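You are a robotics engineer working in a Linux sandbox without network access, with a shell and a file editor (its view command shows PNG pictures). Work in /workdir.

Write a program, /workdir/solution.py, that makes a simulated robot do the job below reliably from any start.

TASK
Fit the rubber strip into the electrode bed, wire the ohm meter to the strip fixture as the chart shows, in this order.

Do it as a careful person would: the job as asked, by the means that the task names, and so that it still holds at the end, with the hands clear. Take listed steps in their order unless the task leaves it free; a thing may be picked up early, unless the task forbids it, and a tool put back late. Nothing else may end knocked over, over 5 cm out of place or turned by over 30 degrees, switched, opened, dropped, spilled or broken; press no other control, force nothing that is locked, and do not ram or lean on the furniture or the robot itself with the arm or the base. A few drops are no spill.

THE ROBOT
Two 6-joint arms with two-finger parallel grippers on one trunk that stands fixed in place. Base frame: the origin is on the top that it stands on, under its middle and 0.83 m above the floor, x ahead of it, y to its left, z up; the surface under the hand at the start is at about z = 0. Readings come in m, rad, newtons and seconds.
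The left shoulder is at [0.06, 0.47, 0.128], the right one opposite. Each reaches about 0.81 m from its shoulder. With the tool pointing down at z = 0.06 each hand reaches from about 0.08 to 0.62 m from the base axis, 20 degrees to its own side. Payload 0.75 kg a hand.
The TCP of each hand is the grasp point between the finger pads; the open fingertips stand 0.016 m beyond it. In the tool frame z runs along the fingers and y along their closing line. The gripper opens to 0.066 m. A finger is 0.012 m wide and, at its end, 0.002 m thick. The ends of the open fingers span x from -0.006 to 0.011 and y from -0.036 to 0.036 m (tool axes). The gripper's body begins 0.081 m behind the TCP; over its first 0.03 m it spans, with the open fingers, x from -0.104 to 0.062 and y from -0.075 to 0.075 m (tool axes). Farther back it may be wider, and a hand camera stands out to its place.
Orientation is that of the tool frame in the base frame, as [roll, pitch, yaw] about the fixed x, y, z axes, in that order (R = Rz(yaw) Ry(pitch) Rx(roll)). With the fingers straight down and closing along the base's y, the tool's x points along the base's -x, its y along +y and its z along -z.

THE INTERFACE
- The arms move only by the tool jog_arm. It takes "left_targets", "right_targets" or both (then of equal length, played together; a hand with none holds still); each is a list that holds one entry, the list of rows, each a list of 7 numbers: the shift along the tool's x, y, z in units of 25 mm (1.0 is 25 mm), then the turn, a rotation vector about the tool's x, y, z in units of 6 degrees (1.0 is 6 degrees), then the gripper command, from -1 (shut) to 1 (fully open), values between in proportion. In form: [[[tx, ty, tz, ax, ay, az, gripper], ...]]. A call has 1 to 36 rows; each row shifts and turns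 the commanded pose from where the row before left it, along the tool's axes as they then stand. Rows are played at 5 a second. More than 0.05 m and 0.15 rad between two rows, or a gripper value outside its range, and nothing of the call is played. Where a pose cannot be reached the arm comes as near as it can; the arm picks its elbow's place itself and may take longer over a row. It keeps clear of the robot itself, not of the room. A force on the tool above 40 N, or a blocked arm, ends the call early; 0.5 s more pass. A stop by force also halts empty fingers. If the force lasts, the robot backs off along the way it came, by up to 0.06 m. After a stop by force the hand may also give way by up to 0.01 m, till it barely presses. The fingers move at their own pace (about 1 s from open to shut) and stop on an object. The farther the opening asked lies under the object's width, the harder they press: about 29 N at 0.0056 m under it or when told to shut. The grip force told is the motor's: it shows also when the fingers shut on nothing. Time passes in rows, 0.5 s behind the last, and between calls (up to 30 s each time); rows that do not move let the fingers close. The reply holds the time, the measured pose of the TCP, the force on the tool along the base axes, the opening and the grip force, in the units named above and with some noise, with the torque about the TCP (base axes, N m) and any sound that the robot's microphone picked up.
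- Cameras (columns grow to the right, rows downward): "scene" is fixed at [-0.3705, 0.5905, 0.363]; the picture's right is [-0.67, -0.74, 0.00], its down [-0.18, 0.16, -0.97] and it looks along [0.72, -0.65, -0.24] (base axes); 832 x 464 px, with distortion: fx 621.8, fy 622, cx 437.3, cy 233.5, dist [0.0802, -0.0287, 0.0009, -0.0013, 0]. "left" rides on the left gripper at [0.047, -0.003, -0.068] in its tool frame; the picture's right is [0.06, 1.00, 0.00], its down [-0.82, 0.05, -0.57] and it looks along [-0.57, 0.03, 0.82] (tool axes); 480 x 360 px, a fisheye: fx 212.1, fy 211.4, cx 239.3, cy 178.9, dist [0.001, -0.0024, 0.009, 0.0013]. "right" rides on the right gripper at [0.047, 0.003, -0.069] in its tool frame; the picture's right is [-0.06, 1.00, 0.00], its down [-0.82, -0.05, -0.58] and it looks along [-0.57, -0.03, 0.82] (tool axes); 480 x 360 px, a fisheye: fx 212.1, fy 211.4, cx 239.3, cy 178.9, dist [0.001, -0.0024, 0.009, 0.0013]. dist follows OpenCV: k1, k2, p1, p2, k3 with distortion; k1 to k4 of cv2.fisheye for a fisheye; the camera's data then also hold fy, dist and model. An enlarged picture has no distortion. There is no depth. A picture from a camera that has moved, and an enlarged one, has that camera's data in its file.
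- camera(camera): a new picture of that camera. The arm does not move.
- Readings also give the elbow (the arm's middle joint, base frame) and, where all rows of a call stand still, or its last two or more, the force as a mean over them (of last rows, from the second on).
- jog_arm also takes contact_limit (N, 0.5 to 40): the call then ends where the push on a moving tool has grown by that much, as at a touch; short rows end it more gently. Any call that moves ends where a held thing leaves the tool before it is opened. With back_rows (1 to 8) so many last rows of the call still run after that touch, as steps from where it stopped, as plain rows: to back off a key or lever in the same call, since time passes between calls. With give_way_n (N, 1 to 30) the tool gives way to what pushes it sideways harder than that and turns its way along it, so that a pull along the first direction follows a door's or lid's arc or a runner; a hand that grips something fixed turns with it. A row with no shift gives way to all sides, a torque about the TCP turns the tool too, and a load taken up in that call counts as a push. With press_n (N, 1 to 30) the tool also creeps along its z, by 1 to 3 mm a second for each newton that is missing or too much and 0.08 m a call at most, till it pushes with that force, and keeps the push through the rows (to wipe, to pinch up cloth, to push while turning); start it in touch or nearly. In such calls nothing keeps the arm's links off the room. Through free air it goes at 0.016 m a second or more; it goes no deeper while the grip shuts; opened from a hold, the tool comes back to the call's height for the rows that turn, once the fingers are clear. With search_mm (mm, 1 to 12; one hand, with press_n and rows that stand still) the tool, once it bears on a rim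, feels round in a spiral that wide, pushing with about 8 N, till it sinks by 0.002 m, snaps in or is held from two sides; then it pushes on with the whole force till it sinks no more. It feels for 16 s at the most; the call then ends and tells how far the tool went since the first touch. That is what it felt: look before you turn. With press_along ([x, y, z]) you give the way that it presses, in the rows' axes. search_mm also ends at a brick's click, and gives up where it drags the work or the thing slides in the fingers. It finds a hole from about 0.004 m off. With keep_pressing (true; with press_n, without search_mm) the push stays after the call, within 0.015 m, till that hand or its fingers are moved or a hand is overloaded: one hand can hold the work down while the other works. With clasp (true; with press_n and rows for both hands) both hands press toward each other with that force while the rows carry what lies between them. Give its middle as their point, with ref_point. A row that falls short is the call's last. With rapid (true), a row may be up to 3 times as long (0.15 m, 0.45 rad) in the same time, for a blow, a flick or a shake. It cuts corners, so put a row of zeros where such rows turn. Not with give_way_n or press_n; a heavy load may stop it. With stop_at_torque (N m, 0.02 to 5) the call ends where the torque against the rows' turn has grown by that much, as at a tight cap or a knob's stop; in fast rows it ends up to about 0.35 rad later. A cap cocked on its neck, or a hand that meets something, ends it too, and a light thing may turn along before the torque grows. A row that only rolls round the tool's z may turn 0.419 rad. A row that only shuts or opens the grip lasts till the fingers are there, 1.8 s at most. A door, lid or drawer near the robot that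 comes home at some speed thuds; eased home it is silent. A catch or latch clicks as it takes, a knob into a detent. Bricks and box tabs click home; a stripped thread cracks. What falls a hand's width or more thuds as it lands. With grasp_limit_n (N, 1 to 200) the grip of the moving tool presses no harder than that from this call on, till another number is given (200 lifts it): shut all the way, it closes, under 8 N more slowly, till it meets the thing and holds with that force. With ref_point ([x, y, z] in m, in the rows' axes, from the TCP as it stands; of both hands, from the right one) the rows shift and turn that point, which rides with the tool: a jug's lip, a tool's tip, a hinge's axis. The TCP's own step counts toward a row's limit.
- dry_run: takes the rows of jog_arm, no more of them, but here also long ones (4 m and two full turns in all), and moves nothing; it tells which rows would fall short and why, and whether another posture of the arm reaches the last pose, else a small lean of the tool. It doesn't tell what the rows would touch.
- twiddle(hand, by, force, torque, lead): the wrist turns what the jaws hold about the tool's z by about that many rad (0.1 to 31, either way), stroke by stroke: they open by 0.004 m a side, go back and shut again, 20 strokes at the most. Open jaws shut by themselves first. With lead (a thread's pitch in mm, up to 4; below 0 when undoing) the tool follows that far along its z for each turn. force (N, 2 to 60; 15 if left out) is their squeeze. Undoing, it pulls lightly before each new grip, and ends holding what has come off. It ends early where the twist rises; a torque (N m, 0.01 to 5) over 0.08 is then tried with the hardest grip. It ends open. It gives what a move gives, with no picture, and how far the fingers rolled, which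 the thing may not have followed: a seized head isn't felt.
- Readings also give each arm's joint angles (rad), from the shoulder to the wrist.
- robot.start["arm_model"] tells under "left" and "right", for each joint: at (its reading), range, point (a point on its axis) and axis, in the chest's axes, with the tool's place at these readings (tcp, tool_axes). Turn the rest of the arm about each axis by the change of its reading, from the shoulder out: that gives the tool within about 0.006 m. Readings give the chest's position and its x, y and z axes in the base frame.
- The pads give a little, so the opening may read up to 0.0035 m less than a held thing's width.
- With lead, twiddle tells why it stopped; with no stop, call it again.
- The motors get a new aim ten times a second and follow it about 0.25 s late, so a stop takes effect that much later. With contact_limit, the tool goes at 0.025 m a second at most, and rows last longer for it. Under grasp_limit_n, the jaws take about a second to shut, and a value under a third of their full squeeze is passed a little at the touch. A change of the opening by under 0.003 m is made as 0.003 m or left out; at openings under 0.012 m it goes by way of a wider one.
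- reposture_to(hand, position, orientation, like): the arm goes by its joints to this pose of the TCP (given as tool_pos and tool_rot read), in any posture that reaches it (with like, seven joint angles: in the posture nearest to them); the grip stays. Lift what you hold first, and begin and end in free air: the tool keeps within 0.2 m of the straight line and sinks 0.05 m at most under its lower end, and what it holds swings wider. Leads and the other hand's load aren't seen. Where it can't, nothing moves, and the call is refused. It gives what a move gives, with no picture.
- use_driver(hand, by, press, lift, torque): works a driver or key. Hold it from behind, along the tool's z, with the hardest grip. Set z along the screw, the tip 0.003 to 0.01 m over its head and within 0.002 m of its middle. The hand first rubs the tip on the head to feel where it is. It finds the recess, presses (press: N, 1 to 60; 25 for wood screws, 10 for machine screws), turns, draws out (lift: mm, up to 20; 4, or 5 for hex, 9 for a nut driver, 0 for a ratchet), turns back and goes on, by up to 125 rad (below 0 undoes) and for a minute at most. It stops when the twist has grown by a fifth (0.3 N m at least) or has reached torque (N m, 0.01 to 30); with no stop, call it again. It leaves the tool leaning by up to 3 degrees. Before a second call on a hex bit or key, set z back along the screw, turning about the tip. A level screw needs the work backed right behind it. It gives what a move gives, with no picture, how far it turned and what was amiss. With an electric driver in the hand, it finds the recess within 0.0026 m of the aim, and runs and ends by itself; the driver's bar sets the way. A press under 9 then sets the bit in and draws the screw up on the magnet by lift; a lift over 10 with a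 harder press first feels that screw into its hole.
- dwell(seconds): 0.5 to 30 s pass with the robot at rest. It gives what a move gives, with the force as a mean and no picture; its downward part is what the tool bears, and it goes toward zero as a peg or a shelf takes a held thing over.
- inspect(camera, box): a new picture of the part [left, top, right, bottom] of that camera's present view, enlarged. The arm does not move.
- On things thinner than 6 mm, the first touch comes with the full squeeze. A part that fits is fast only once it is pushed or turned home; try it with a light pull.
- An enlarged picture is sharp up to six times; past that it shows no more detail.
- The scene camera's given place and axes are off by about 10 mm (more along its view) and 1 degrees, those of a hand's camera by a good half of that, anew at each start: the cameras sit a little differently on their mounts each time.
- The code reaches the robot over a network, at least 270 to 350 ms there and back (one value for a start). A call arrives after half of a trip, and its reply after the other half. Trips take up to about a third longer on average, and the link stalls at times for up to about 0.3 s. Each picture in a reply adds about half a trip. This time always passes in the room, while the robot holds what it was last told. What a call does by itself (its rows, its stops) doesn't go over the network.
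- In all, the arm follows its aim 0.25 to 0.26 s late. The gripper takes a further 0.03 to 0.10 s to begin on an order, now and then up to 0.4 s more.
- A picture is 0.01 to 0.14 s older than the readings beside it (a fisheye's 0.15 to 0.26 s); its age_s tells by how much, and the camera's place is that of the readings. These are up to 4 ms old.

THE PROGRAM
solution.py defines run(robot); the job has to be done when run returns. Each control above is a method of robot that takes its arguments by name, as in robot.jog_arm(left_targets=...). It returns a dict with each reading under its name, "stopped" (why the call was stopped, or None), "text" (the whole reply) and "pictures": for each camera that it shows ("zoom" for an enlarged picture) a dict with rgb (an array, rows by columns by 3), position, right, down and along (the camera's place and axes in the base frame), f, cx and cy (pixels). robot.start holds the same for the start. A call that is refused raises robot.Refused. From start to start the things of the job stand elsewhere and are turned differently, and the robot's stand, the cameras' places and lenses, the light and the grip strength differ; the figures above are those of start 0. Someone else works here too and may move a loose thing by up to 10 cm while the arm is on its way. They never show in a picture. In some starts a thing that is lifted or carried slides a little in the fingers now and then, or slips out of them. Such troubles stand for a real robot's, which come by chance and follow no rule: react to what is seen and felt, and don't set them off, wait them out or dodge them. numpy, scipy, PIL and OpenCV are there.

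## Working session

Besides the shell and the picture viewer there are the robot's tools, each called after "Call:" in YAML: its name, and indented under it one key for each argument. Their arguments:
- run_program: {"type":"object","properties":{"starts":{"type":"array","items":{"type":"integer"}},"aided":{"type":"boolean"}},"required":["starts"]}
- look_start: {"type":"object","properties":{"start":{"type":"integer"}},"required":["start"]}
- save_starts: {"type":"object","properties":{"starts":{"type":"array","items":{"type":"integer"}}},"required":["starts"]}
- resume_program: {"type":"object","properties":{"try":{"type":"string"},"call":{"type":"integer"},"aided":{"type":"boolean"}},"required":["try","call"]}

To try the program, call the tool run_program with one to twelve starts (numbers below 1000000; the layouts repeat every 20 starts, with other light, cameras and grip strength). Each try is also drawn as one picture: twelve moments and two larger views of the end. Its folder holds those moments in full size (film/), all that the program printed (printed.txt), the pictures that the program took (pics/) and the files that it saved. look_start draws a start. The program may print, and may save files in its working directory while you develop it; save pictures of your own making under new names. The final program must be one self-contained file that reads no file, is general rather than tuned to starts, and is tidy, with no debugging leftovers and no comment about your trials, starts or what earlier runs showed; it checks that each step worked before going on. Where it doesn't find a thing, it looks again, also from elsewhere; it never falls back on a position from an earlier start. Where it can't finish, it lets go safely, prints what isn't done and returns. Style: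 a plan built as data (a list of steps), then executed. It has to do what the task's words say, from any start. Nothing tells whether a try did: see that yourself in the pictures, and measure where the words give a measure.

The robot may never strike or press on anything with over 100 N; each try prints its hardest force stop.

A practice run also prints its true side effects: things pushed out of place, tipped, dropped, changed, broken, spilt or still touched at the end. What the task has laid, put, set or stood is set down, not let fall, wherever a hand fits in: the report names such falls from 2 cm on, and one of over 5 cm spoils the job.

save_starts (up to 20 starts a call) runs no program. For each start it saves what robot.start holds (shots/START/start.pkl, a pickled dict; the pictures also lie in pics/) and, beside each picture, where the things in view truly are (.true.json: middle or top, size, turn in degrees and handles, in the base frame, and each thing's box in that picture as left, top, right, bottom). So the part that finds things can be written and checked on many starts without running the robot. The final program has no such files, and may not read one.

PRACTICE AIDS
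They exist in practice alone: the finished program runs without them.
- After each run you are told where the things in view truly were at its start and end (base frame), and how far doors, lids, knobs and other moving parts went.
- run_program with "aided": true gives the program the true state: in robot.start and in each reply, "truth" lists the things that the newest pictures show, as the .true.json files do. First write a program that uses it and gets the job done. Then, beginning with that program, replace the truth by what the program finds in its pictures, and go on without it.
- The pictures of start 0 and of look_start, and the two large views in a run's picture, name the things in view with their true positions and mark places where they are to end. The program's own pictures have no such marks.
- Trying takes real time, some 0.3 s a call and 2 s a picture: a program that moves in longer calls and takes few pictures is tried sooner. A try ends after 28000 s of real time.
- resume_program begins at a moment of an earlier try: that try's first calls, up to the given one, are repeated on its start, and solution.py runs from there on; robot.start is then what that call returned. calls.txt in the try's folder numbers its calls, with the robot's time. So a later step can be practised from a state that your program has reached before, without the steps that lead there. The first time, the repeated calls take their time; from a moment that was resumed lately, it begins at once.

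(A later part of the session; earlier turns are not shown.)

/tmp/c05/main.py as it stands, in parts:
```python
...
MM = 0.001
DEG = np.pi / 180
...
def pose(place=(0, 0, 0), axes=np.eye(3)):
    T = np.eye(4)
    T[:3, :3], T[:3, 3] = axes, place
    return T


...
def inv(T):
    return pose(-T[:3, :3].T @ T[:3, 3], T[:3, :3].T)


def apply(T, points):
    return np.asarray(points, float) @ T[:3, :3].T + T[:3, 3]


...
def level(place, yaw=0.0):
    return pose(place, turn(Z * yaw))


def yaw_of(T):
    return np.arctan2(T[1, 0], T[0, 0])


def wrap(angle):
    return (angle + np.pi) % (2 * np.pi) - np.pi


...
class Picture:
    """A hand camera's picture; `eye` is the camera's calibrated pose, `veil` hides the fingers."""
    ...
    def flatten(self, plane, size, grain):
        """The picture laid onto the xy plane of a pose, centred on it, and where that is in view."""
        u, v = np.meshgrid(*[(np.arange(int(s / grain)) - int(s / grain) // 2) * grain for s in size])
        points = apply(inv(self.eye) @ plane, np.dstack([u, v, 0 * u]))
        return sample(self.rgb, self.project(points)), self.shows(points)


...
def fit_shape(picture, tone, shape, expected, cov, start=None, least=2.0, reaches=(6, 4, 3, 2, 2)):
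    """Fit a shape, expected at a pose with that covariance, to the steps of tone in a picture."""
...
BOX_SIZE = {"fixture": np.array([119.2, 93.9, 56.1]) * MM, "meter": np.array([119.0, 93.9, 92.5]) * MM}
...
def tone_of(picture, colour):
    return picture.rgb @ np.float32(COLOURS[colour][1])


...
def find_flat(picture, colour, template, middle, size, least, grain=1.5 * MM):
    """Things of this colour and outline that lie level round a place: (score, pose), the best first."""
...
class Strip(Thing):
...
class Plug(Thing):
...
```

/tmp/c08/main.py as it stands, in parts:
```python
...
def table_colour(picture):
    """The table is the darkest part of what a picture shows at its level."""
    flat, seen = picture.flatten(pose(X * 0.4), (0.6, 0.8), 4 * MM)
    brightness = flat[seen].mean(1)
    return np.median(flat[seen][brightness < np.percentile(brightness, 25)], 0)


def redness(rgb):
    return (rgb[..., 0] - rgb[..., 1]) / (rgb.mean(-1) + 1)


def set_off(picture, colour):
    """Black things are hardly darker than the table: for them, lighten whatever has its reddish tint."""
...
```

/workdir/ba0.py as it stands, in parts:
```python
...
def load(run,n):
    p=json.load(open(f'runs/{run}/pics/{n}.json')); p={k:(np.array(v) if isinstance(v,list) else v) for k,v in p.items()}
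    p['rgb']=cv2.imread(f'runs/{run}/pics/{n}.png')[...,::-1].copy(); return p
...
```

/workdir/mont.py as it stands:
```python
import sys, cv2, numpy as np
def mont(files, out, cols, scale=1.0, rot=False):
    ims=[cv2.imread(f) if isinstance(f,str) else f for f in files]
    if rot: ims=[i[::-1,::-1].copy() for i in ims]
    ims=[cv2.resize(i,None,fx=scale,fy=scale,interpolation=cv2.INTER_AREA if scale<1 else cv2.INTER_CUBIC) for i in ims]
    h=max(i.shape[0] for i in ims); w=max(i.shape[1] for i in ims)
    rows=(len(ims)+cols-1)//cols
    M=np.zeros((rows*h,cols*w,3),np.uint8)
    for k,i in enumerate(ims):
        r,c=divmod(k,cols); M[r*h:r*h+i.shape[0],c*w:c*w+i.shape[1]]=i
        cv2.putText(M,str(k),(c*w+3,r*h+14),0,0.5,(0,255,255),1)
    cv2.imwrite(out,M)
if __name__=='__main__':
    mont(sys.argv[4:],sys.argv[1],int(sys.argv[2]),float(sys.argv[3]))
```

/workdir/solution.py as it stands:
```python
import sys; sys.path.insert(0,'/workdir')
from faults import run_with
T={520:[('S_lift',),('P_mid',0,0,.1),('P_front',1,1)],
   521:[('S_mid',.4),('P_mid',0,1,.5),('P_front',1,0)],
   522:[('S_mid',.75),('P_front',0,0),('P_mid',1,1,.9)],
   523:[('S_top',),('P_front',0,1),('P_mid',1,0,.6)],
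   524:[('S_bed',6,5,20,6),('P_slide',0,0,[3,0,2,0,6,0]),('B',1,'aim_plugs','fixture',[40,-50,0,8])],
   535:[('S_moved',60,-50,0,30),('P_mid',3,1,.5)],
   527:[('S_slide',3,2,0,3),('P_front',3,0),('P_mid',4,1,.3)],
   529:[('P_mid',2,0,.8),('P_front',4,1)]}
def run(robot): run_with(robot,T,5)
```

View /workdir/v/a.png

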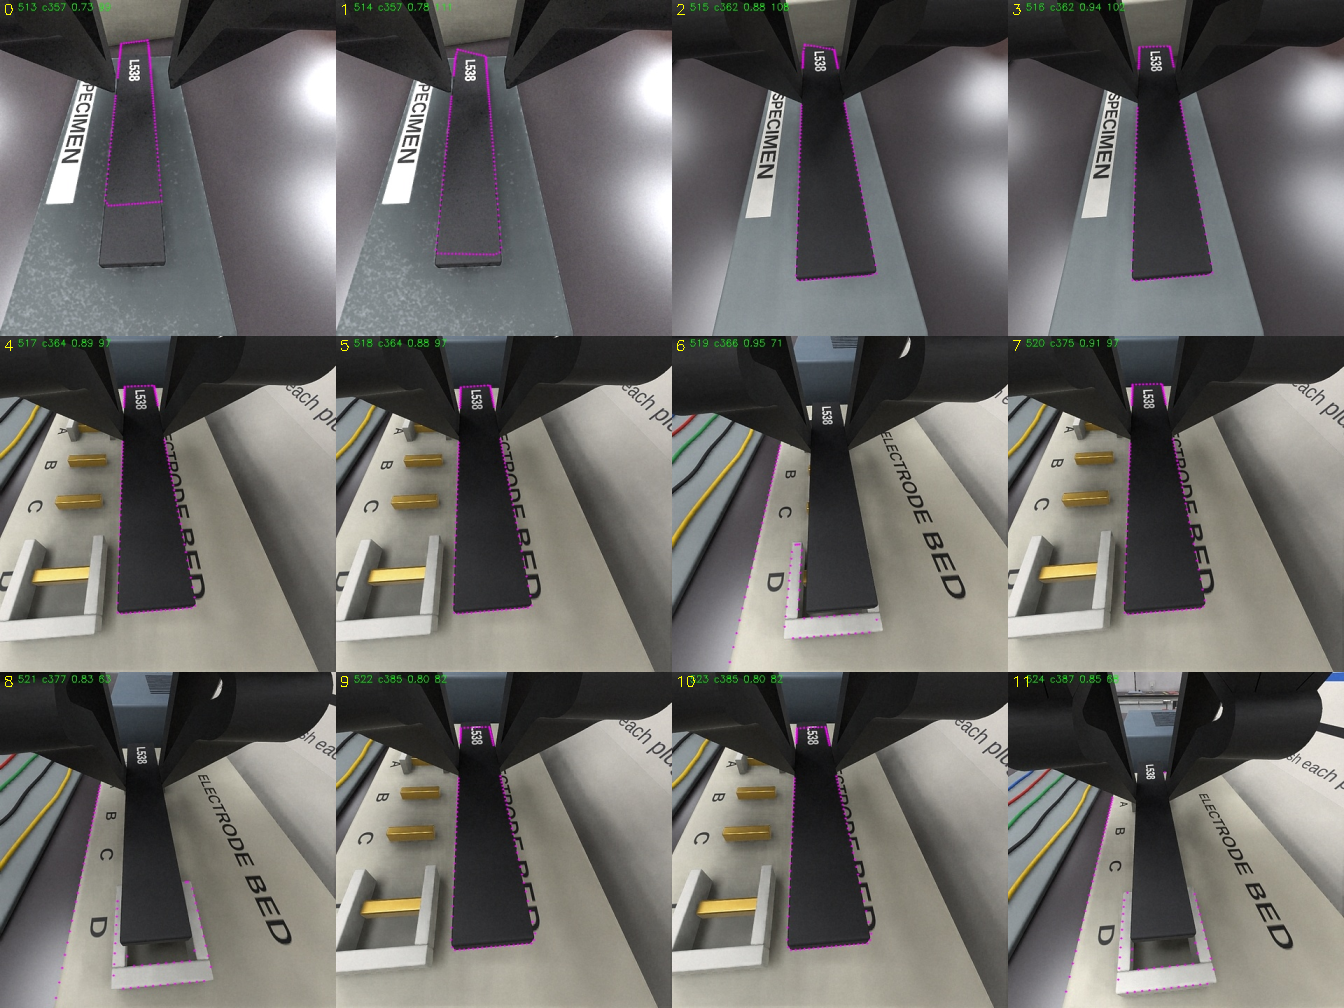

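```bash
cd /workdir && sleep 420; cat /tmp/blk.log
```

```text
035_start520 550 463 466
035_start521 772 964 967
035_start522 370 590 593
```

```bash
cd /workdir && sleep 570; cat /tmp/blk.log
```

```text
035_start520 550 463 466
035_start521 772 964 967
035_start522 370 590 593
035_start523 486 894 895
035_start527 66 321 322
035_start524 482 659 660
035_start535 311 288 291
031_start300 18 137 245
031_start301 19 132 232
031_start302 26 123 223
031_start304 16 98 274
031_start305 17 112 231
031_start306 19 131 234
031_start308 19 118 244
031_start310 18 146 293
031_start312 25 96 259
031_start315 18 113 296
035_start529 813 995 998
031_start317 18 111 215
031_start318 18 111 211
030_start203 16 86 249
030_start207 21 145 212
030_start209 18 116 229
030_start211 16 97 234
030_start213 19 115 213
030_start214 16 80 215
030_start216 19 166 236
030_start219 17 84 216
```

```bash
cd /workdir && cat t_dark5.py; python3 - <<'EOF'
import pickle,sys
sys.path.insert(0,'/workdir')
first,ev=pickle.load(open('blk/035_start520.pkl','rb'))
print(first.keys(), ev[0].keys(), ev[0]['pic'].keys()); print(ev[0]['truth'][:3])
EOF
```

```text
import pickle, glob, main as M, numpy as np, cv2, sys
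from main import *
from mont import mont
from dbg import overlay
TAB=pickle.load(open('dark/table.pkl','rb'))
D=[(f,pickle.load(open(f,'rb'))) for f in sorted(glob.glob('runs/034_*/data/*.pkl'))]
def redness(rgb): return (rgb[...,0]-rgb[...,1])/(rgb.mean(-1)+1)
def lighten(picture,table,g=1.6):
    light=copy(picture); gain=np.interp(redness(blur(picture.rgb,1.0))-redness(table),[-.055,-.025],[1,g])
    light.rgb=np.minimum(picture.rgb*np.float32(gain)[...,None],255); return light
if __name__=='__main__':
  base=M.likeness
  for f,d in D:
    table=TAB[f.split('/')[1],d['side']]; K=getattr(M,d['kind']); T=d['T']; s=f[14:17]+' %-5s '%d['tag']
    for name in ('full0','full1','wide0'):
        for var in (0,1):
            p=d['pics'][name]
            M.likeness=base
            if var:
                p=lighten(p,table)
                M.likeness=lambda rgb,c,g:base(rgb,c,g)*np.clip((1.6-rgb.mean(-1)/table.mean())/.4,0,1)
            h=min(K.HEIGHTS,key=lambda h:abs(h-T[2,3]))
            found=find_flat(p,'black',K.TEMPLATE,np.r_[T[:2,3],h],(.3,.3),.25)
            hit=[(k,sc) for k,(sc,G) in enumerate(found) if np.linalg.norm((G-T)[:2,3])<.012 and (abs(np.cos(yaw_of(G)-yaw_of(T)))if K is Strip else np.cos(yaw_of(G)-yaw_of(T)))>.95]
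            other=[sc for k,(sc,G) in enumerate(found) if np.linalg.norm((G-T)[:2,3])>.03]
            s+=('%d %.2f'%hit[0] if hit else '-     ')+('/%.2f'%other[0] if other else '/    ')+('  ' if not var else ' | ')
    print(d['kind'][0],s,flush=True)
dict_keys(['left', 'right']) dict_keys(['op', 'name', 'colour', 'pic', 'middle', 'size', 'res', 'truth', 'call', 'boxes']) dict_keys(['data', 'height', 'width', 'read_eye', 'eye', 'joints', 'table', 'veil', 'side', 'call'])
[{'name': 'rubber strip', 'centre': [0.389, -0.297, 0.019], 'size': [0.1, 0.02, 0.006], 'yaw': -96.0, 'tilt': 0, 'foot_top_z': [0.016, 0.022]}, {'name': 'electrode bed', 'top': [0.387, -0.06, 0.067], 'size': [0.102, 0.022], 'yaw': -90.0}, {'name': 'blue lead', 'centre': [0.146, 0.066, 0.011], 'corners': [[0.162, 0.278, 0.014], [0.162, 0.278, 0.014], [0.129, -0.145, 0.014], [0.129, -0.145, 0.014]], 'top_z': 0.014}]
```

```bash
cd /workdir && cat > t_blk1.py <<'EOF'
import pickle, glob, main as M, numpy as np, cv2, sys
from main import *
from mont import mont
np.set_printoptions(precision=3,suppress=True,linewidth=200)
def pic(d,tables=None):
    p=Picture.__new__(Picture); p.__dict__.update(d); p.rgb=d['data']['rgb'].astype(np.float32)
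    if tables: p.table=tables[d['side']]
    return p
def load(run):
    first,ev=pickle.load(open(f'blk/{run}.pkl','rb'))
    tables={s:table_colour(pic(d)) for s,d in first.items()}
    return first,tables,ev
RUNS=sorted(f[4:-4] for f in glob.glob('blk/*.pkl'))
def truth_of(e):
    """true poses (roughly in my frame) of the things of this kind"""
    t=e['truth']
    if not t: return None
    name='rubber strip' if e['name']=='strip' else e['colour']+' plug'
    out=[]
    for x in t:
        if x['name']==name:
            yaw=x['yaw']*DEG
            if name!='rubber strip': yaw-=np.pi/2
            out.append(level(np.array(x['centre'])-[0,0,.002],yaw))
    return out
if __name__=='__main__':
  for run in RUNS:
    if run[:3]=='033': continue
    first,tables,ev=load(run); s=run[-3:]
    t=tables['right']; s+=' table %3.0f red %.3f |'%(t.mean(),redness(t))
    for name,K in (('strip',Strip),('black plug for the fixture',Plug)):
        es=[e for e in ev if e['op']=='measure' and e['name']==name and e['pic']['side']=='right' and e['res'] and e['res'][1]>.9]
        for e in es[:2]:
            p=pic(e['pic']); face,_=p.flatten(e['res'][0]@pose(K.FACE[0]),K.FACE[1],MM); c=np.median(face.reshape(-1,3),0)
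            s+=' %.2f %6.3f'%(c.mean()/t.mean(),redness(c)-redness(t))
        s+=' |'
    print(s,flush=True)
EOF
python3 t_blk1.py; cat /tmp/blk.log | tail -7
```

```text
203 table  85 red 0.069 | 0.74 -0.051 0.78 -0.052 | |
207 table  81 red 0.083 | 0.76 -0.069 0.68 -0.067 | |
209 table  74 red 0.101 | 0.83 -0.047 0.78 -0.047 | |
211 table  83 red -0.004 | 0.72 -0.001 0.72 -0.001 | |
213 table  68 red 0.029 | 0.83 -0.045 0.83 -0.044 | |
214 table  80 red 0.049 | 0.72 -0.053 0.76 -0.054 | |
216 table  77 red 0.043 | 0.74 -0.043 0.57 -0.047 | |
219 table  85 red 0.033 | 0.63 -0.039 0.64 -0.040 | |
300 table  68 red 0.042 | 0.86 -0.004 0.68 -0.001 | |
301 table  77 red 0.045 | 0.74 -0.038 0.80 -0.039 | |
302 table  74 red 0.080 | 0.87 -0.037 0.91 -0.038 | |
304 table  81 red 0.069 | 0.87  0.002 0.75  0.005 | |
305 table  99 red -0.014 | 0.75 -0.046 0.69 -0.046 | |
306 table  73 red 0.071 | 0.75 -0.072 0.70 -0.075 | |
308 table  85 red 0.057 | 0.64 -0.064 0.65 -0.065 | |
310 table  75 red -0.066 | 0.82 -0.019 0.84 -0.019 | |
312 table  87 red 0.043 | 1.02 -0.014 0.94 -0.012 | |
315 table  89 red 0.139 | 0.69 -0.076 0.69 -0.076 | |
317 table  80 red 0.151 | 0.70 -0.060 0.80 -0.060 | |
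318 table  77 red -0.028 | 0.83 -0.063 0.74 -0.064 | |
520 table  80 red 0.048 | | |
521 table  72 red 0.070 | 0.63 -0.049 0.74 -0.050 | 0.91 -0.058 0.90 -0.059 |
522 table  97 red 0.096 | 0.77 -0.057 0.74 -0.059 | 0.82 -0.060 0.85 -0.062 |
523 table  85 red 0.001 | 0.81 -0.060 0.70 -0.061 | 0.78 -0.062 0.70 -0.062 |
524 table  90 red 0.036 | 0.67 -0.073 0.60 -0.079 | 0.80 -0.014 |
527 table  71 red 0.027 | 0.73 -0.054 0.58 -0.053 | 0.87 -0.053 0.94 -0.052 |
529 table  88 red 0.003 | 0.69 -0.068 0.75 -0.065 | 0.73 -0.002 |
535 table  71 red 0.112 | 0.92 -0.047 0.91 -0.042 | |
030_start207 21 145 212
030_start209 18 116 229
030_start211 16 97 234
030_start213 19 115 213
030_start214 16 80 215
030_start216 19 166 236
030_start219 17 84 216
```

```bash
cd /workdir && python3 - <<'EOF'
from t_blk1 import *
first,tables,ev=load('031_start300')
for e in ev: print(e['op'],e['name'],e['call'],e['pic']['side'],len(e['res']) if e['op']=='spot' else e['res'] and e['res'][1:])
EOF
cat /tmp/blk.log | tail -5; ps aux | grep t_blk0 | head
```

```text
spot strip 22 right 2
measure strip 23 right (np.float64(1.0), 159)
measure strip 24 right None
measure strip 27 right (np.float64(1.0), 138)
spot red plug for FORCE + 49 left 4
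spot yellow plug for SENSE + 49 left 4
spot green plug for GUARD 49 left 3
spot blue plug for SENSE - 49 left 4
spot black plug for FORCE - 49 left 2
spot red plug for A 49 right 4
spot yellow plug for B 49 right 4
spot green plug for E 49 right 3
spot blue plug for C 49 right 4
spot black plug for D 49 right 4
measure yellow plug for SENSE + 51 left (np.float64(1.0), 123)
measure yellow plug for B 52 right (np.float64(1.0), 120)
measure black plug for FORCE - 107 left (np.float64(1.0), 123)
measure black plug for D 108 right (np.float64(1.0), 122)
030_start211 16 97 234
030_start213 19 115 213
030_start214 16 80 215
030_start216 19 166 236
030_start219 17 84 216
agent    10162  0.0  0.0   3528  2412 ?        S    07:34   0:00 xargs -P2 -L1 python3 t_blk0.py
agent    10446  0.0  0.0   4320  2648 ?        S    07:53   0:00 grep t_blk0
```

```bash
cd /workdir && cat > t_blk2.py <<'EOF'
"""all fits (plain / set off) for black things in recorded close looks, with truth -> blk2/RUN.pkl"""
from t_blk1 import *
import os
os.makedirs('blk2',exist_ok=True)
class A: opening=.02
def thing_of(e): return Strip(A) if e['name']=='strip' else Plug(A,e['colour'],'meter')
def truths(e):
    T=truth_of(e)
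    if T is None: return [e['res'][0]] if e['res'] else None
    if e['name']!='strip': T=[t@pose(X*.015) for t in T]
    return T
def old_like(rgb,colour,grain,table):
    hue, saturation, value = cv2.split(cv2.cvtColor(rgb, cv2.COLOR_RGB2HSV))
    around = cv2.medianBlur(value.astype(np.uint8), 2 * int(0.03 / grain) + 1) + 1.0
    return np.clip((1 - value / around) / 0.4, 0, 1) * np.clip((0.5 - saturation) / 0.15, 0, 1)
new_like,so=M.likeness,M.set_off
def work(p,th,place):
    out=[]
    for var in (0,1):
        M.likeness,M.set_off=(old_like,lambda p,c:p) if var==0 else (new_like,so)
        gs=[T for _,T in find_flat(p,'black',th.TEMPLATE,place[:3,3],(.2,.2),.45)][:2]+[place]
        q=M.set_off(p,'black'); tone=tone_of(q,'black'); fs=[]
        for g in gs:
            f=fit_shape(q,tone,th.shape,inv(p.eye)@g,th.LYING,(2.,4.)[var]); T=p.eye@f.T
            w=th.FACE[1][1]
            face,seen=p.flatten(T@pose(th.FACE[0]),(th.FACE[1][0],w+.028),MM); b=face.mean(-1); n=len(b)
            fs.append(dict(T=T,share=f.share,count=f.count,inside=np.median(b[14:-14])/p.table.mean(),sides=[np.median(b[:8])/p.table.mean(),np.median(b[-8:])/p.table.mean()],
               tint=float(redness(np.median(face[14:-14].reshape(-1,3),0))-redness(p.table))))
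            if f.share>.9: break
        out.append(fs)
    return out
if __name__=='__main__':
    for run in sys.argv[1:]:
        first,tables,ev=load(run); res=[]; seen=[]
        for k,e in enumerate(ev):
            if e['op']!='measure' or e['colour']!='black': continue
            key=np.r_[e['place'][:3,3],e['pic']['eye'][:3,3],e['name']=='strip']
            if any(np.abs(key-o).max()<.008 for o in seen): continue
            seen.append(key)
            res.append(dict(k=k,call=e['call'],strip=e['name']=='strip',truth=truths(e),place=e['place'],eye=e['pic']['eye'],boxes=e['boxes'],fits=work(pic(e['pic'],tables),thing_of(e),e['place'])))
        pickle.dump(res,open(f'blk2/{run}.pkl','wb')); print(run,len(res),flush=True)
EOF
sleep 240; cat /tmp/blk.log | tail -5; python3 - <<'EOF'
from t_blk1 import *
first,tables,ev=load('035_start527')
for e in ev:
    if e['op']=='measure' and e['res'] and e['name']!='strip':
        T=min(truth_of(e),key=lambda t:np.linalg.norm((t-e['res'][0])[:3,3])); print(e['name'],(inv(e['res'][0])@T)[:3,3]*1000,np.degrees(wrap(yaw_of(T)-yaw_of(e['res'][0]))).round())
EOF
```

```text
030_start213 19 115 213
030_start214 16 80 215
030_start216 19 166 236
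030_start219 17 84 216
033_start500 381 579 582
red plug for the meter [-8.112  1.069  0.467] -179.0
red plug for the meter [-8.067  1.162  0.588] -179.0
red plug for the meter [-8.092  1.163  0.681] -179.0
yellow plug for the meter [-8.028  1.935  1.255] -180.0
yellow plug for the meter [-8.187  2.252  1.393] -180.0
yellow plug for the meter [-8.219  2.131  1.077] -180.0
green plug for the meter [-7.463  1.446  0.363] -180.0
green plug for the meter [-7.471  1.371 -0.002] -179.0
green plug for the meter [-7.43   1.298 -0.233] -180.0
blue plug for the meter [-7.678  0.859 -0.637] -179.0
blue plug for the meter [-7.711  0.846 -0.624] -179.0
blue plug for the meter [-7.65   0.834 -0.728] -179.0
black plug for the meter [-7.262  0.96  -1.215] -179.0
black plug for the meter [-7.242  0.881 -1.512] -179.0
red plug for the fixture [-16.534   1.104   1.573] -0.0
red plug for the fixture [-16.514   1.138   1.46 ] -0.0
red plug for the fixture [-16.517   1.086   1.689] -0.0
yellow plug for the fixture [-494.298    2.703   -8.119] 0.0
yellow plug for the fixture [-494.334    3.701   -9.097] -0.0
yellow plug for the fixture [-494.274    4.355  -10.504] -0.0
green plug for the fixture [-16.379   0.776   1.66 ] -1.0
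green plug for the fixture [-16.427   0.767   1.908] -1.0
green plug for the fixture [-16.381   0.756   1.719] -1.0
blue plug for the fixture [-15.626   1.213   1.834] -0.0
blue plug for the fixture [-15.447   1.269   2.039] -0.0
blue plug for the fixture [-15.468   1.316   1.958] -0.0
black plug for the fixture [-16.052   1.428   0.66 ] -2.0
black plug for the fixture [-16.154   1.2     1.281] -1.0
black plug for the fixture [-16.068   1.317   0.728] -2.0
yellow plug for the meter [-8.913  0.929 -1.813] -179.0
yellow plug for the fixture [-495.189   -2.742   11.361] 1.0
red plug for the meter [-10.019   1.682  -2.17 ] -180.0
red plug for the fixture [-18.261   1.48   -0.6  ] -0.0
black plug for the meter [-8.767  2.167 -1.951] -180.0
black plug for the fixture [-17.362   1.224  -0.094] -0.0
green plug for the meter [-9.735  2.233 -1.763] 180.0
green plug for the fixture [-17.569   1.339  -0.28 ] -0.0
green plug for the meter [-10.323   6.033   0.07 ] 178.0
green plug for the meter [-10.314   6.047   0.204] 178.0
green plug for the meter [-10.279   6.011   0.131] 178.0
green plug for the meter [-13.43    3.821   0.092] -180.0
blue plug for the meter [-10.93    2.982  -1.852] -180.0
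blue plug for the fixture [-15.735   3.063  -1.529] 1.0
blue plug for the meter [-11.203   3.255  -1.79 ] -180.0
blue plug for the fixture [-16.369   2.53   -0.326] 1.0
blue plug for the fixture [-13.231   4.688   0.364] 0.0
blue plug for the fixture [-13.255   4.718   0.305] 0.0
blue plug for the fixture [-13.812   3.766  -2.869] 0.0
```

```bash
cd /workdir; cat /tmp/blk.log | tail -6; ps aux | grep t_blk | grep -v grep | wc -l; sed -i "s/    if e\['name'\]!='strip': T=\[t@pose(X\*.015) for t in T\]/    pass/; s/    if T is None: return \[e\['res'\]\[0\]\] if e\['res'\] else None/    if T is None: return [e['res'][0]@pose(-X*.012*(e['name']!='strip'))] if e['res'] else None/" t_blk2.py; sed -n 6,12p t_blk2.py; ls blk
```

```text
033_start503 722 678 681
033_start504 835 777 780

real	34m26.257s
user	62m22.283s
sys	2m34.373s
0
def thing_of(e): return Strip(A) if e['name']=='strip' else Plug(A,e['colour'],'meter')
def truths(e):
    T=truth_of(e)
    if T is None: return [e['res'][0]@pose(-X*.012*(e['name']!='strip'))] if e['res'] else None
    pass
    return T
def old_like(rgb,colour,grain,table):
030_start203.pkl
030_start207.pkl
030_start209.pkl
030_start211.pkl
030_start213.pkl
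030_start214.pkl
030_start216.pkl
030_start219.pkl
031_start300.pkl
031_start301.pkl
031_start302.pkl
031_start304.pkl
031_start305.pkl
031_start306.pkl
031_start308.pkl
031_start310.pkl
031_start312.pkl
031_start315.pkl
031_start317.pkl
031_start318.pkl
033_start500.pkl
033_start501.pkl
033_start502.pkl
033_start503.pkl
033_start504.pkl
035_start520.pkl
035_start521.pkl
035_start522.pkl
035_start523.pkl
035_start524.pkl
035_start527.pkl
035_start529.pkl
035_start535.pkl
```

```bash
cd /workdir && export OMP_NUM_THREADS=1 OPENBLAS_NUM_THREADS=1; time (ls blk | sed 's/.pkl//' | timeout 560 xargs -P2 -n1 python3 t_blk2.py 2>&1 | tr '\n' ' ')
```

```text
030_start203 5 030_start207 6 030_start209 5 030_start211 5 030_start213 6 030_start214 5 030_start216 4 030_start219 6 031_start300 5 031_start301 6 031_start304 5 031_start302 10 031_start305 4 031_start306 6 031_start308 6 031_start310 5 031_start315 5 031_start312 11 031_start317 5 031_start318 5 033_start500 78 033_start501 85 033_start503 70 033_start502 88 035_start520 50 033_start504 103 035_start522 18 035_start523 102 035_start521 177 035_start527 11 035_start524 89 035_start529 96 035_start535 70 
real	8m47.425s
user	16m3.838s
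sys	0m42.858s
```

```bash
cd /workdir && cat > t_blk3.py <<'EOF'
import pickle,glob,numpy as np
from main import *
np.set_printoptions(precision=2,suppress=True,linewidth=200)
R=[]
for f in sorted(glob.glob('blk2/*.pkl')):
    for r in pickle.load(open(f,'rb')): r['run']=f[5:-4]; R.append(r)
def floor(r,T):
    for name,(depth,half,height) in BOX_SIZE.items():
        b=r['boxes'][name]; x,y,_=apply(inv(level(b[:3],b[3])),T[:3,3])
        if 0<x<depth and abs(y)<half: return height
    return 0
def good(r,f):
    if not r['truth']: return None
    c=apply(f['T'],-X*.012*(not r['strip']))
    return any(np.linalg.norm((c-t[:3,3])[:2])<.013 and abs(np.sin(yaw_of(f['T'])-yaw_of(t)))<.17 for t in r['truth'])
def best(fs,least):
    b=None
    for f in fs:
        if f['count']>80 and f['share']>(b['share']+.03 if b else least): b=f
    return b
def ok(r,f): return -.006<f['T'][2,3]-floor(r,f['T'])<.045 and min(np.hypot(f['T'][0,3]-.06,abs(f['T'][1,3])-.47),1)>.13
if __name__=='__main__':
  for strip in (1,0):
    for var in (0,1):
        print('== strip' if strip else '== plug',var)
        rows={True:[],False:[],None:[]}
        for r in R:
            if r['strip']!=strip: continue
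            f=best(r['fits'][var],.7)
            if var and (g:=best(r['fits'][0],(.8,.86)[strip])) and ok(r,g): continue
            if f and ok(r,f): rows[good(r,f)].append((r['run'][-3:],r['call'],f))
        for g in (True,False,None):
            a=np.array([[f['share'],f['inside'],f['inside']/min(f['sides']),f['tint']] for *_,f in rows[g]])
            print(g,len(a)); 
            if len(a): print(np.percentile(a,[0,5,25,50,75,95,100],axis=0).T)
        if var or 1:
            for run,call,f in rows[False]:
                if f['share']>(.8 if not var else .72): print('   false',run,call,'%.2f'%f['share'],f['count'],f['T'][:3,3]*1000,'in %.2f rel %.2f tint %.3f'%(f['inside'],f['inside']/min(f['sides']),f['tint']))
EOF
python3 t_blk3.py | cut -c1-130
```

```text
== strip 0
True 225
[[ 0.72  0.77  0.9   1.    1.    1.    1.  ]
 [ 0.5   0.56  0.67  0.73  0.82  0.95  1.45]
 [ 0.31  0.37  0.51  0.8   0.91  1.45  2.49]
 [-0.11 -0.07 -0.05 -0.04 -0.01 -0.    0.01]]
False 61
[[ 0.7   0.71  0.75  0.82  0.88  0.94  0.98]
 [ 0.45  0.52  0.66  0.87  1.26  2.15  2.31]
 [ 0.48  0.49  0.59  0.84  1.    1.89  2.35]
 [-0.15 -0.11 -0.07 -0.05 -0.03  0.    0.07]]
None 0
   false 207 23 0.82 125 [ 331.53 -183.85   18.47] in 0.80 rel 0.59 tint 0.001
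   false 207 25 0.82 125 [ 333.19 -196.95   14.33] in 0.90 rel 0.59 tint -0.000
   false 501 54 0.81 126 [ 349.51 -277.23   12.41] in 0.83 rel 1.54 tint -0.044
   false 501 285 0.81 126 [ 349.06 -277.71   12.99] in 0.87 rel 1.54 tint -0.043
   false 504 52 0.81 128 [ 376.41 -249.97   15.36] in 1.71 rel 0.71 tint -0.069
   false 504 54 0.81 128 [ 385.67 -249.66    5.26] in 1.70 rel 0.74 tint -0.068
   false 504 125 0.86 95 [ 375.15 -271.51   15.69] in 1.30 rel 0.56 tint -0.074
   false 504 444 0.90 101 [ 393.7  -280.14    1.94] in 1.25 rel 0.56 tint -0.071
   false 521 199 0.82 118 [ 354.29 -266.4    18.81] in 0.89 rel 0.48 tint -0.049
   false 521 200 0.83 119 [ 354.54 -266.32   18.72] in 0.88 rel 0.49 tint -0.051
   false 521 203 0.81 118 [ 356.66 -266.51   16.02] in 0.86 rel 0.48 tint -0.047
   false 521 274 0.85 122 [ 355.22 -265.23   18.42] in 0.90 rel 0.50 tint -0.049
   false 522 46 0.83 115 [647.11  23.83  34.11] in 0.48 rel 0.99 tint -0.061
   false 522 48 0.88 118 [667.32  46.58  19.8 ] in 0.46 rel 0.99 tint -0.059
   false 522 49 0.86 120 [668.23  52.61  19.21] in 0.45 rel 0.99 tint -0.060
   false 523 45 0.87 120 [618.28 185.25  19.96] in 0.64 rel 1.00 tint -0.069
   false 523 47 0.86 110 [618.24 168.98  20.16] in 0.60 rel 1.00 tint -0.072
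   false 524 75 0.98 119 [ 385.87 -260.97   25.79] in 1.00 rel 2.29 tint -0.019
   false 524 76 0.98 118 [ 385.72 -261.19   25.79] in 0.91 rel 2.32 tint -0.019
   false 524 125 0.98 118 [ 384.44 -260.59   26.44] in 0.94 rel 2.35 tint -0.020
   false 527 28 0.82 126 [ 331.44 -181.79   18.38] in 0.68 rel 0.56 tint 0.026
   false 529 80 0.92 119 [ 346.48 -222.76   18.62] in 0.87 rel 1.06 tint -0.062
   false 529 81 0.94 121 [ 380.52 -245.12   18.67] in 0.61 rel 0.69 tint -0.067
   false 529 300 0.91 124 [ 364.73 -226.29    3.81] in 0.78 rel 0.84 tint -0.069
   false 535 48 0.89 127 [662.17  54.5   20.18] in 0.66 rel 1.00 tint -0.032
   false 535 53 0.94 139 [681.45   3.59  21.32] in 0.69 rel 0.99 tint -0.027
   false 535 54 0.91 140 [468.52 -41.75  16.45] in 0.64 rel 1.25 tint -0.027
   false 535 56 0.81 124 [421.2  -66.22  79.74] in 0.64 rel 0.49 tint -0.024
   false 535 65 0.83 115 [688.2  113.29  20.4 ] in 0.71 rel 0.99 tint -0.043
   false 535 66 0.86 120 [686.91  90.47  21.07] in 0.73 rel 0.99 tint -0.045
   false 535 67 0.86 121 [688.31  92.03  20.04] in 0.73 rel 1.00 tint -0.043
   false 535 72 0.94 143 [718.82   5.56  22.14] in 0.68 rel 1.00 tint -0.046
   false 535 73 0.94 143 [718.49   5.34  22.14] in 0.63 rel 1.00 tint -0.045
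   false 535 74 0.88 137 [472.7  -70.05  20.67] in 0.52 rel 0.84 tint -0.020
   false 535 196 0.90 129 [654.11  56.62  21.19] in 0.68 rel 0.99 tint -0.034
   false 535 202 0.92 130 [673.9   57.78  20.42] in 0.66 rel 1.00 tint -0.028
   false 535 245 0.82 118 [ 420.09 -111.9    61.45] in 1.29 rel 0.57 tint -0.112
   false 535 288 0.81 118 [ 418.18 -113.04   62.97] in 1.26 rel 0.58 tint -0.111
== strip 1
True 62
[[ 0.7   0.75  0.79  0.81  0.87  0.95  0.97]
 [ 0.52  0.57  0.68  0.74  0.81  0.94  0.96]
 [ 0.3   0.36  0.48  0.88  1.31  1.63  1.9 ]
 [-0.06 -0.05 -0.05 -0.04 -0.02 -0.   -0.  ]]
False 30
[[ 0.71  0.72  0.75  0.79  0.81  0.87  0.9 ]
 [ 0.48  0.64  0.83  0.9   1.56  2.09  2.19]
 [ 0.38  0.43  0.54  0.71  1.02  1.54  1.93]
 [-0.11 -0.11 -0.07 -0.05 -0.04  0.    0.02]]
None 0
   false 207 23 0.78 119 [ 333.82 -208.17   12.63] in 0.82 rel 0.61 tint 0.002
   false 207 25 0.81 124 [ 333.2  -202.34   14.33] in 0.90 rel 0.59 tint 0.000
   false 501 54 0.83 128 [ 348.47 -277.02   13.72] in 0.83 rel 1.59 tint -0.044
   false 503 465 0.74 111 [459.93  37.87   9.88] in 1.46 rel 0.64 tint -0.054
   false 503 466 0.74 103 [462.44  33.61   5.72] in 1.42 rel 0.64 tint -0.057
   false 504 52 0.79 124 [ 375.01 -250.25   17.05] in 1.67 rel 0.69 tint -0.073
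   false 504 54 0.80 127 [ 386.07 -249.86    4.99] in 1.68 rel 0.73 tint -0.070
   false 504 72 0.79 126 [ 382.77 -248.6     8.76] in 1.68 rel 0.80 tint -0.060
   false 504 108 0.77 116 [376.96 -68.29  67.07] in 0.84 rel 0.38 tint -0.007
   false 504 611 0.80 100 [ 382.19 -252.39   12.62] in 0.99 rel 0.53 tint -0.071
   false 521 199 0.83 120 [ 354.94 -266.41   17.97] in 0.89 rel 0.49 tint -0.049
   false 521 200 0.84 121 [ 355.21 -266.36   17.84] in 0.88 rel 0.49 tint -0.051
   false 521 274 0.81 116 [ 356.5  -265.32   16.87] in 0.90 rel 0.51 tint -0.049
   false 521 312 0.89 81 [ 345.5  -257.3    22.52] in 0.89 rel 0.79 tint -0.050
   false 522 46 0.84 111 [648.14  83.33  33.29] in 0.48 rel 1.00 tint -0.061
   false 524 268 0.73 111 [372.31 -62.64  77.85] in 0.73 rel 0.40 tint -0.010
   false 524 273 0.75 116 [366.72 -62.17  83.51] in 0.65 rel 0.96 tint -0.016
   false 527 28 0.81 125 [ 333.38 -204.48   13.89] in 0.69 rel 0.57 tint 0.025
   false 529 42 0.75 110 [ 671.03 -359.65   26.16] in 0.83 rel 1.93 tint -0.047
   false 535 56 0.76 117 [423.77 -64.72  75.92] in 0.63 rel 0.47 tint -0.026
   false 535 65 0.90 113 [688.35 211.94  20.59] in 0.71 rel 1.01 tint -0.045
   false 535 98 0.75 116 [430.46 -69.03  62.69] in 0.87 rel 0.54 tint -0.035
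   false 535 100 0.75 115 [430.95 -70.19  62.58] in 0.99 rel 0.54 tint -0.036
   false 535 111 0.82 121 [427.65 -73.18  68.38] in 1.59 rel 1.07 tint -0.106
   false 535 243 0.80 119 [ 416.87 -112.07   74.99] in 2.06 rel 1.45 tint -0.102
   false 535 244 0.80 119 [ 417.19 -111.97   74.84] in 2.07 rel 1.46 tint -0.100
   false 535 245 0.79 117 [ 417.13 -111.93   74.72] in 2.19 rel 1.48 tint -0.105
   false 535 288 0.80 119 [ 417.24 -112.05   75.03] in 2.11 rel 1.43 tint -0.101
== plug 0
True 130
[[ 0.72  0.91  1.    1.    1.    1.    1.  ]
 [ 0.34  0.49  0.63  0.75  0.87  0.99  1.12]
 [ 0.52  0.55  0.61  0.69  0.73  0.95  1.88]
 [-0.08 -0.08 -0.07 -0.06 -0.03 -0.    0.01]]
False 2
[[ 0.77  0.77  0.77  0.77  0.78  0.78  0.78]
 [ 0.53  0.53  0.54  0.55  0.55  0.56  0.56]
 [ 0.71  0.71  0.71  0.72  0.72  0.72  0.72]
 [-0.1  -0.1  -0.1  -0.1  -0.1  -0.1  -0.1 ]]
None 0
== plug 1
True 5
[[ 0.86  0.86  0.87  0.93  0.94  0.97  0.97]
 [ 0.73  0.74  0.76  0.83  0.86  1.07  1.12]
 [ 0.99  1.01  1.1   1.21  1.24  1.28  1.29]
 [-0.06 -0.06 -0.06 -0.06 -0.05 -0.01  0.  ]]
False 7
[[ 0.77  0.77  0.78  0.79  0.8   0.83  0.83]
 [ 0.53  0.53  0.55  0.82  1.59  1.66  1.67]
 [ 0.71  0.71  0.72  0.98  1.38  1.83  1.86]
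 [-0.12 -0.12 -0.12 -0.09 -0.09 -0.06 -0.05]]
None 0
   false 521 580 0.81 101 [285.74  61.52  -1.96] in 0.53 rel 0.71 tint -0.094
   false 521 582 0.77 96 [286.46  61.42  -3.33] in 0.55 rel 0.73 tint -0.094
   false 521 598 0.78 100 [ 426.84 -175.66    4.6 ] in 0.82 rel 0.98 tint -0.046
   false 521 683 0.79 97 [285.13  61.7   -1.47] in 0.56 rel 0.72 tint -0.092
   false 523 129 0.83 85 [489.64 214.07   8.17] in 1.63 rel 1.86 tint -0.118
   false 523 147 0.79 81 [439.02 102.74  11.42] in 1.67 rel 1.75 tint -0.115
   false 523 149 0.79 88 [516.27 100.69   6.82] in 1.56 rel 1.01 tint -0.125
```

```bash
cd /workdir && cat ed.py; cat ck_at.py; cat exp.py | head -40; python3 - <<'EOF'
from t_blk3 import *
for r in R:
    f=best(r['fits'][0],.7)
    if f and good(r,f) and f['inside']>1.05: print(r['run'],r['call'],r['strip'],'%.2f %.2f'%(f['share'],f['inside']),f['T'][:3,3]*1000)
EOF
```

```text
def sub(f,a,b):
    s=open(f).read(); assert s.count(a)==1,(f,s.count(a),a); open(f,'w').write(s.replace(a,b))
"""ck_at.py RUN CALL... : replay a run with its own solution.py patches, pickle the job right after those calls"""
import sys, pickle, os, types, main as M, dbg
from replay import Replay, End
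run=sys.argv[1]; at=[int(x) for x in sys.argv[2:]]
robot=Replay(run)
def whole(robot):
    job=M.Job(robot); note=M.Rig.note
    def noted(rig,reply):
        r=note(rig,reply)
        if robot.n in at:
            rig.robot=None
            pickle.dump((job.__dict__,{},robot.n),open(f'ck/{run}_{robot.n}.pkl','wb')); rig.robot=robot
            print(f'ck/{run}_{robot.n}.pkl',[(t.name,t.placed,t.fast) for t in job.in_hand()])
            if robot.n==max(at): raise End()
        return r
    M.Rig.note=noted
    try:
        for _,step,*a in M.PLAN: step(job,*a)
    except End: pass
dbg.whole=whole
g={}; exec(open(f'runs/{run}/solution.py').read(),g); g['run'](robot)
import sys; sys.path.insert(0,'/workdir')
from dbg import *
import dbg
from main import *
def setup(robot,ck):
    robot=hook(robot); job,more=restore(robot,f'/workdir/ck/{ck}.pkl'); return robot,job,more['args']
F6=lambda v:' '.join('%5.1f'%x for x in np.r_[v[:3]*1000,v[3:]/DEG])
def enc(job,plug,socket): return F6(step_between(socket,plug.carried@pose(X*PIN)))
class Push:
    def __init__(s,job,plug,socket):
        s.job,s.plug,s.socket,s.arm,s.rig=job,plug,socket,plug.arm,job.rig
        s.rate=(s.at(14)-s.at(4))/10; s.k=s.rate**2@s.arm.STIFFNESS*1000; s.lead=s.arm.slack+np.sign(s.rate)*s.arm.LAG; s.snap=False
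        s.inward=-np.sign(plug.seat[1,3])*job.rig.box(plug.box)[:3,1]
        log('push',plug.name,'k %.1f'%s.k,enc(job,plug,socket))
    def at(s,d): return s.arm.joints_for(s.job.hand_at(s.plug,s.socket,d),s.arm.joints)
    @property
    def depth(s): return s.job.tip(s.plug,s.socket)[0]/MM
    def play(s,rows,tag=''):
        aims=[s.at(d)+s.lead+s.arm.strain(apply(s.socket,X*.006),s.socket[:3,0]*f[0]+s.inward*f[1]-Z*f[2]) for d,f in [(d,np.r_[f,0,0][:3]) for d,f in rows]]
        r=s.rig.play({s.arm:s.arm.rows_to(aims,rapid=True)},may_stop=True,rapid=True)
        s.snap|='snap' in str(r.get('heard'))
        log('  ',tag,enc(s.job,s.plug,s.socket),s.arm.force,r.get('heard') or '',(r['stopped'] or '')[:60])
    def feel(s,until,top=9):
        force=0; depth=s.depth; goal=3; stroke=np.clip(8/s.k,2,5)
        while depth<until and force<=top:
            s.play([(depth,force),(goal,force),(goal,force)],'F%.0f g%.1f'%(force,goal))
            before,depth=depth,s.depth
            s.lead=s.lead+.7*(s.at(depth)-s.arm.joints)
            force=force+3 if depth-before<(goal-before)/2 or depth>12 else max(force,3)
            goal=min(depth+stroke,max(until+.5,depth+.3))
    def gauge(s):
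        job,plug=s.job,s.plug; old=job.rig.box(plug.box)
        r=s.rig.play({s.arm:s.arm.rows_to([s.arm.joints+s.arm.slack])+s.arm.still_rows(1)},may_stop=True); s.snap|='snap' in str(r.get('heard'))
        s.rig.doubt(plug.box,4,2); box=job.sight(plug.arm,job.look_at(plug.arm,plug.box)); job.view_held(plug)
        log('RESULT',plug.name,'snap',s.snap,'tip',job.tip(plug,job.seat_of(plug,box))*1000,'box moved',F6(step_between(old,box)))
def jab(p,over=15,force=14,start=3.5):
    p.feel(start); p.play([(18+over,force),(18,force),(18,force),(18,4)],f'jab {over} {force}')
def lean(p,down=.4,inward=.2):
    p.feel(12)
    for f in (12,14,16,18,20,22):
031_start312 62 False 1.00 1.12 [ 275.3  -243.33   12.41]
035_start521 826 False 0.89 1.10 [ 294.27 -145.34   21.41]
035_start523 131 False 1.00 1.12 [ 201.13 -263.55   14.09]
035_start523 312 False 0.93 1.06 [230.6  231.51   8.7 ]
035_start535 30 True 1.00 1.08 [ 403.26 -247.87   17.29]
035_start535 99 True 0.78 1.45 [434.41 -70.51  58.19]
```

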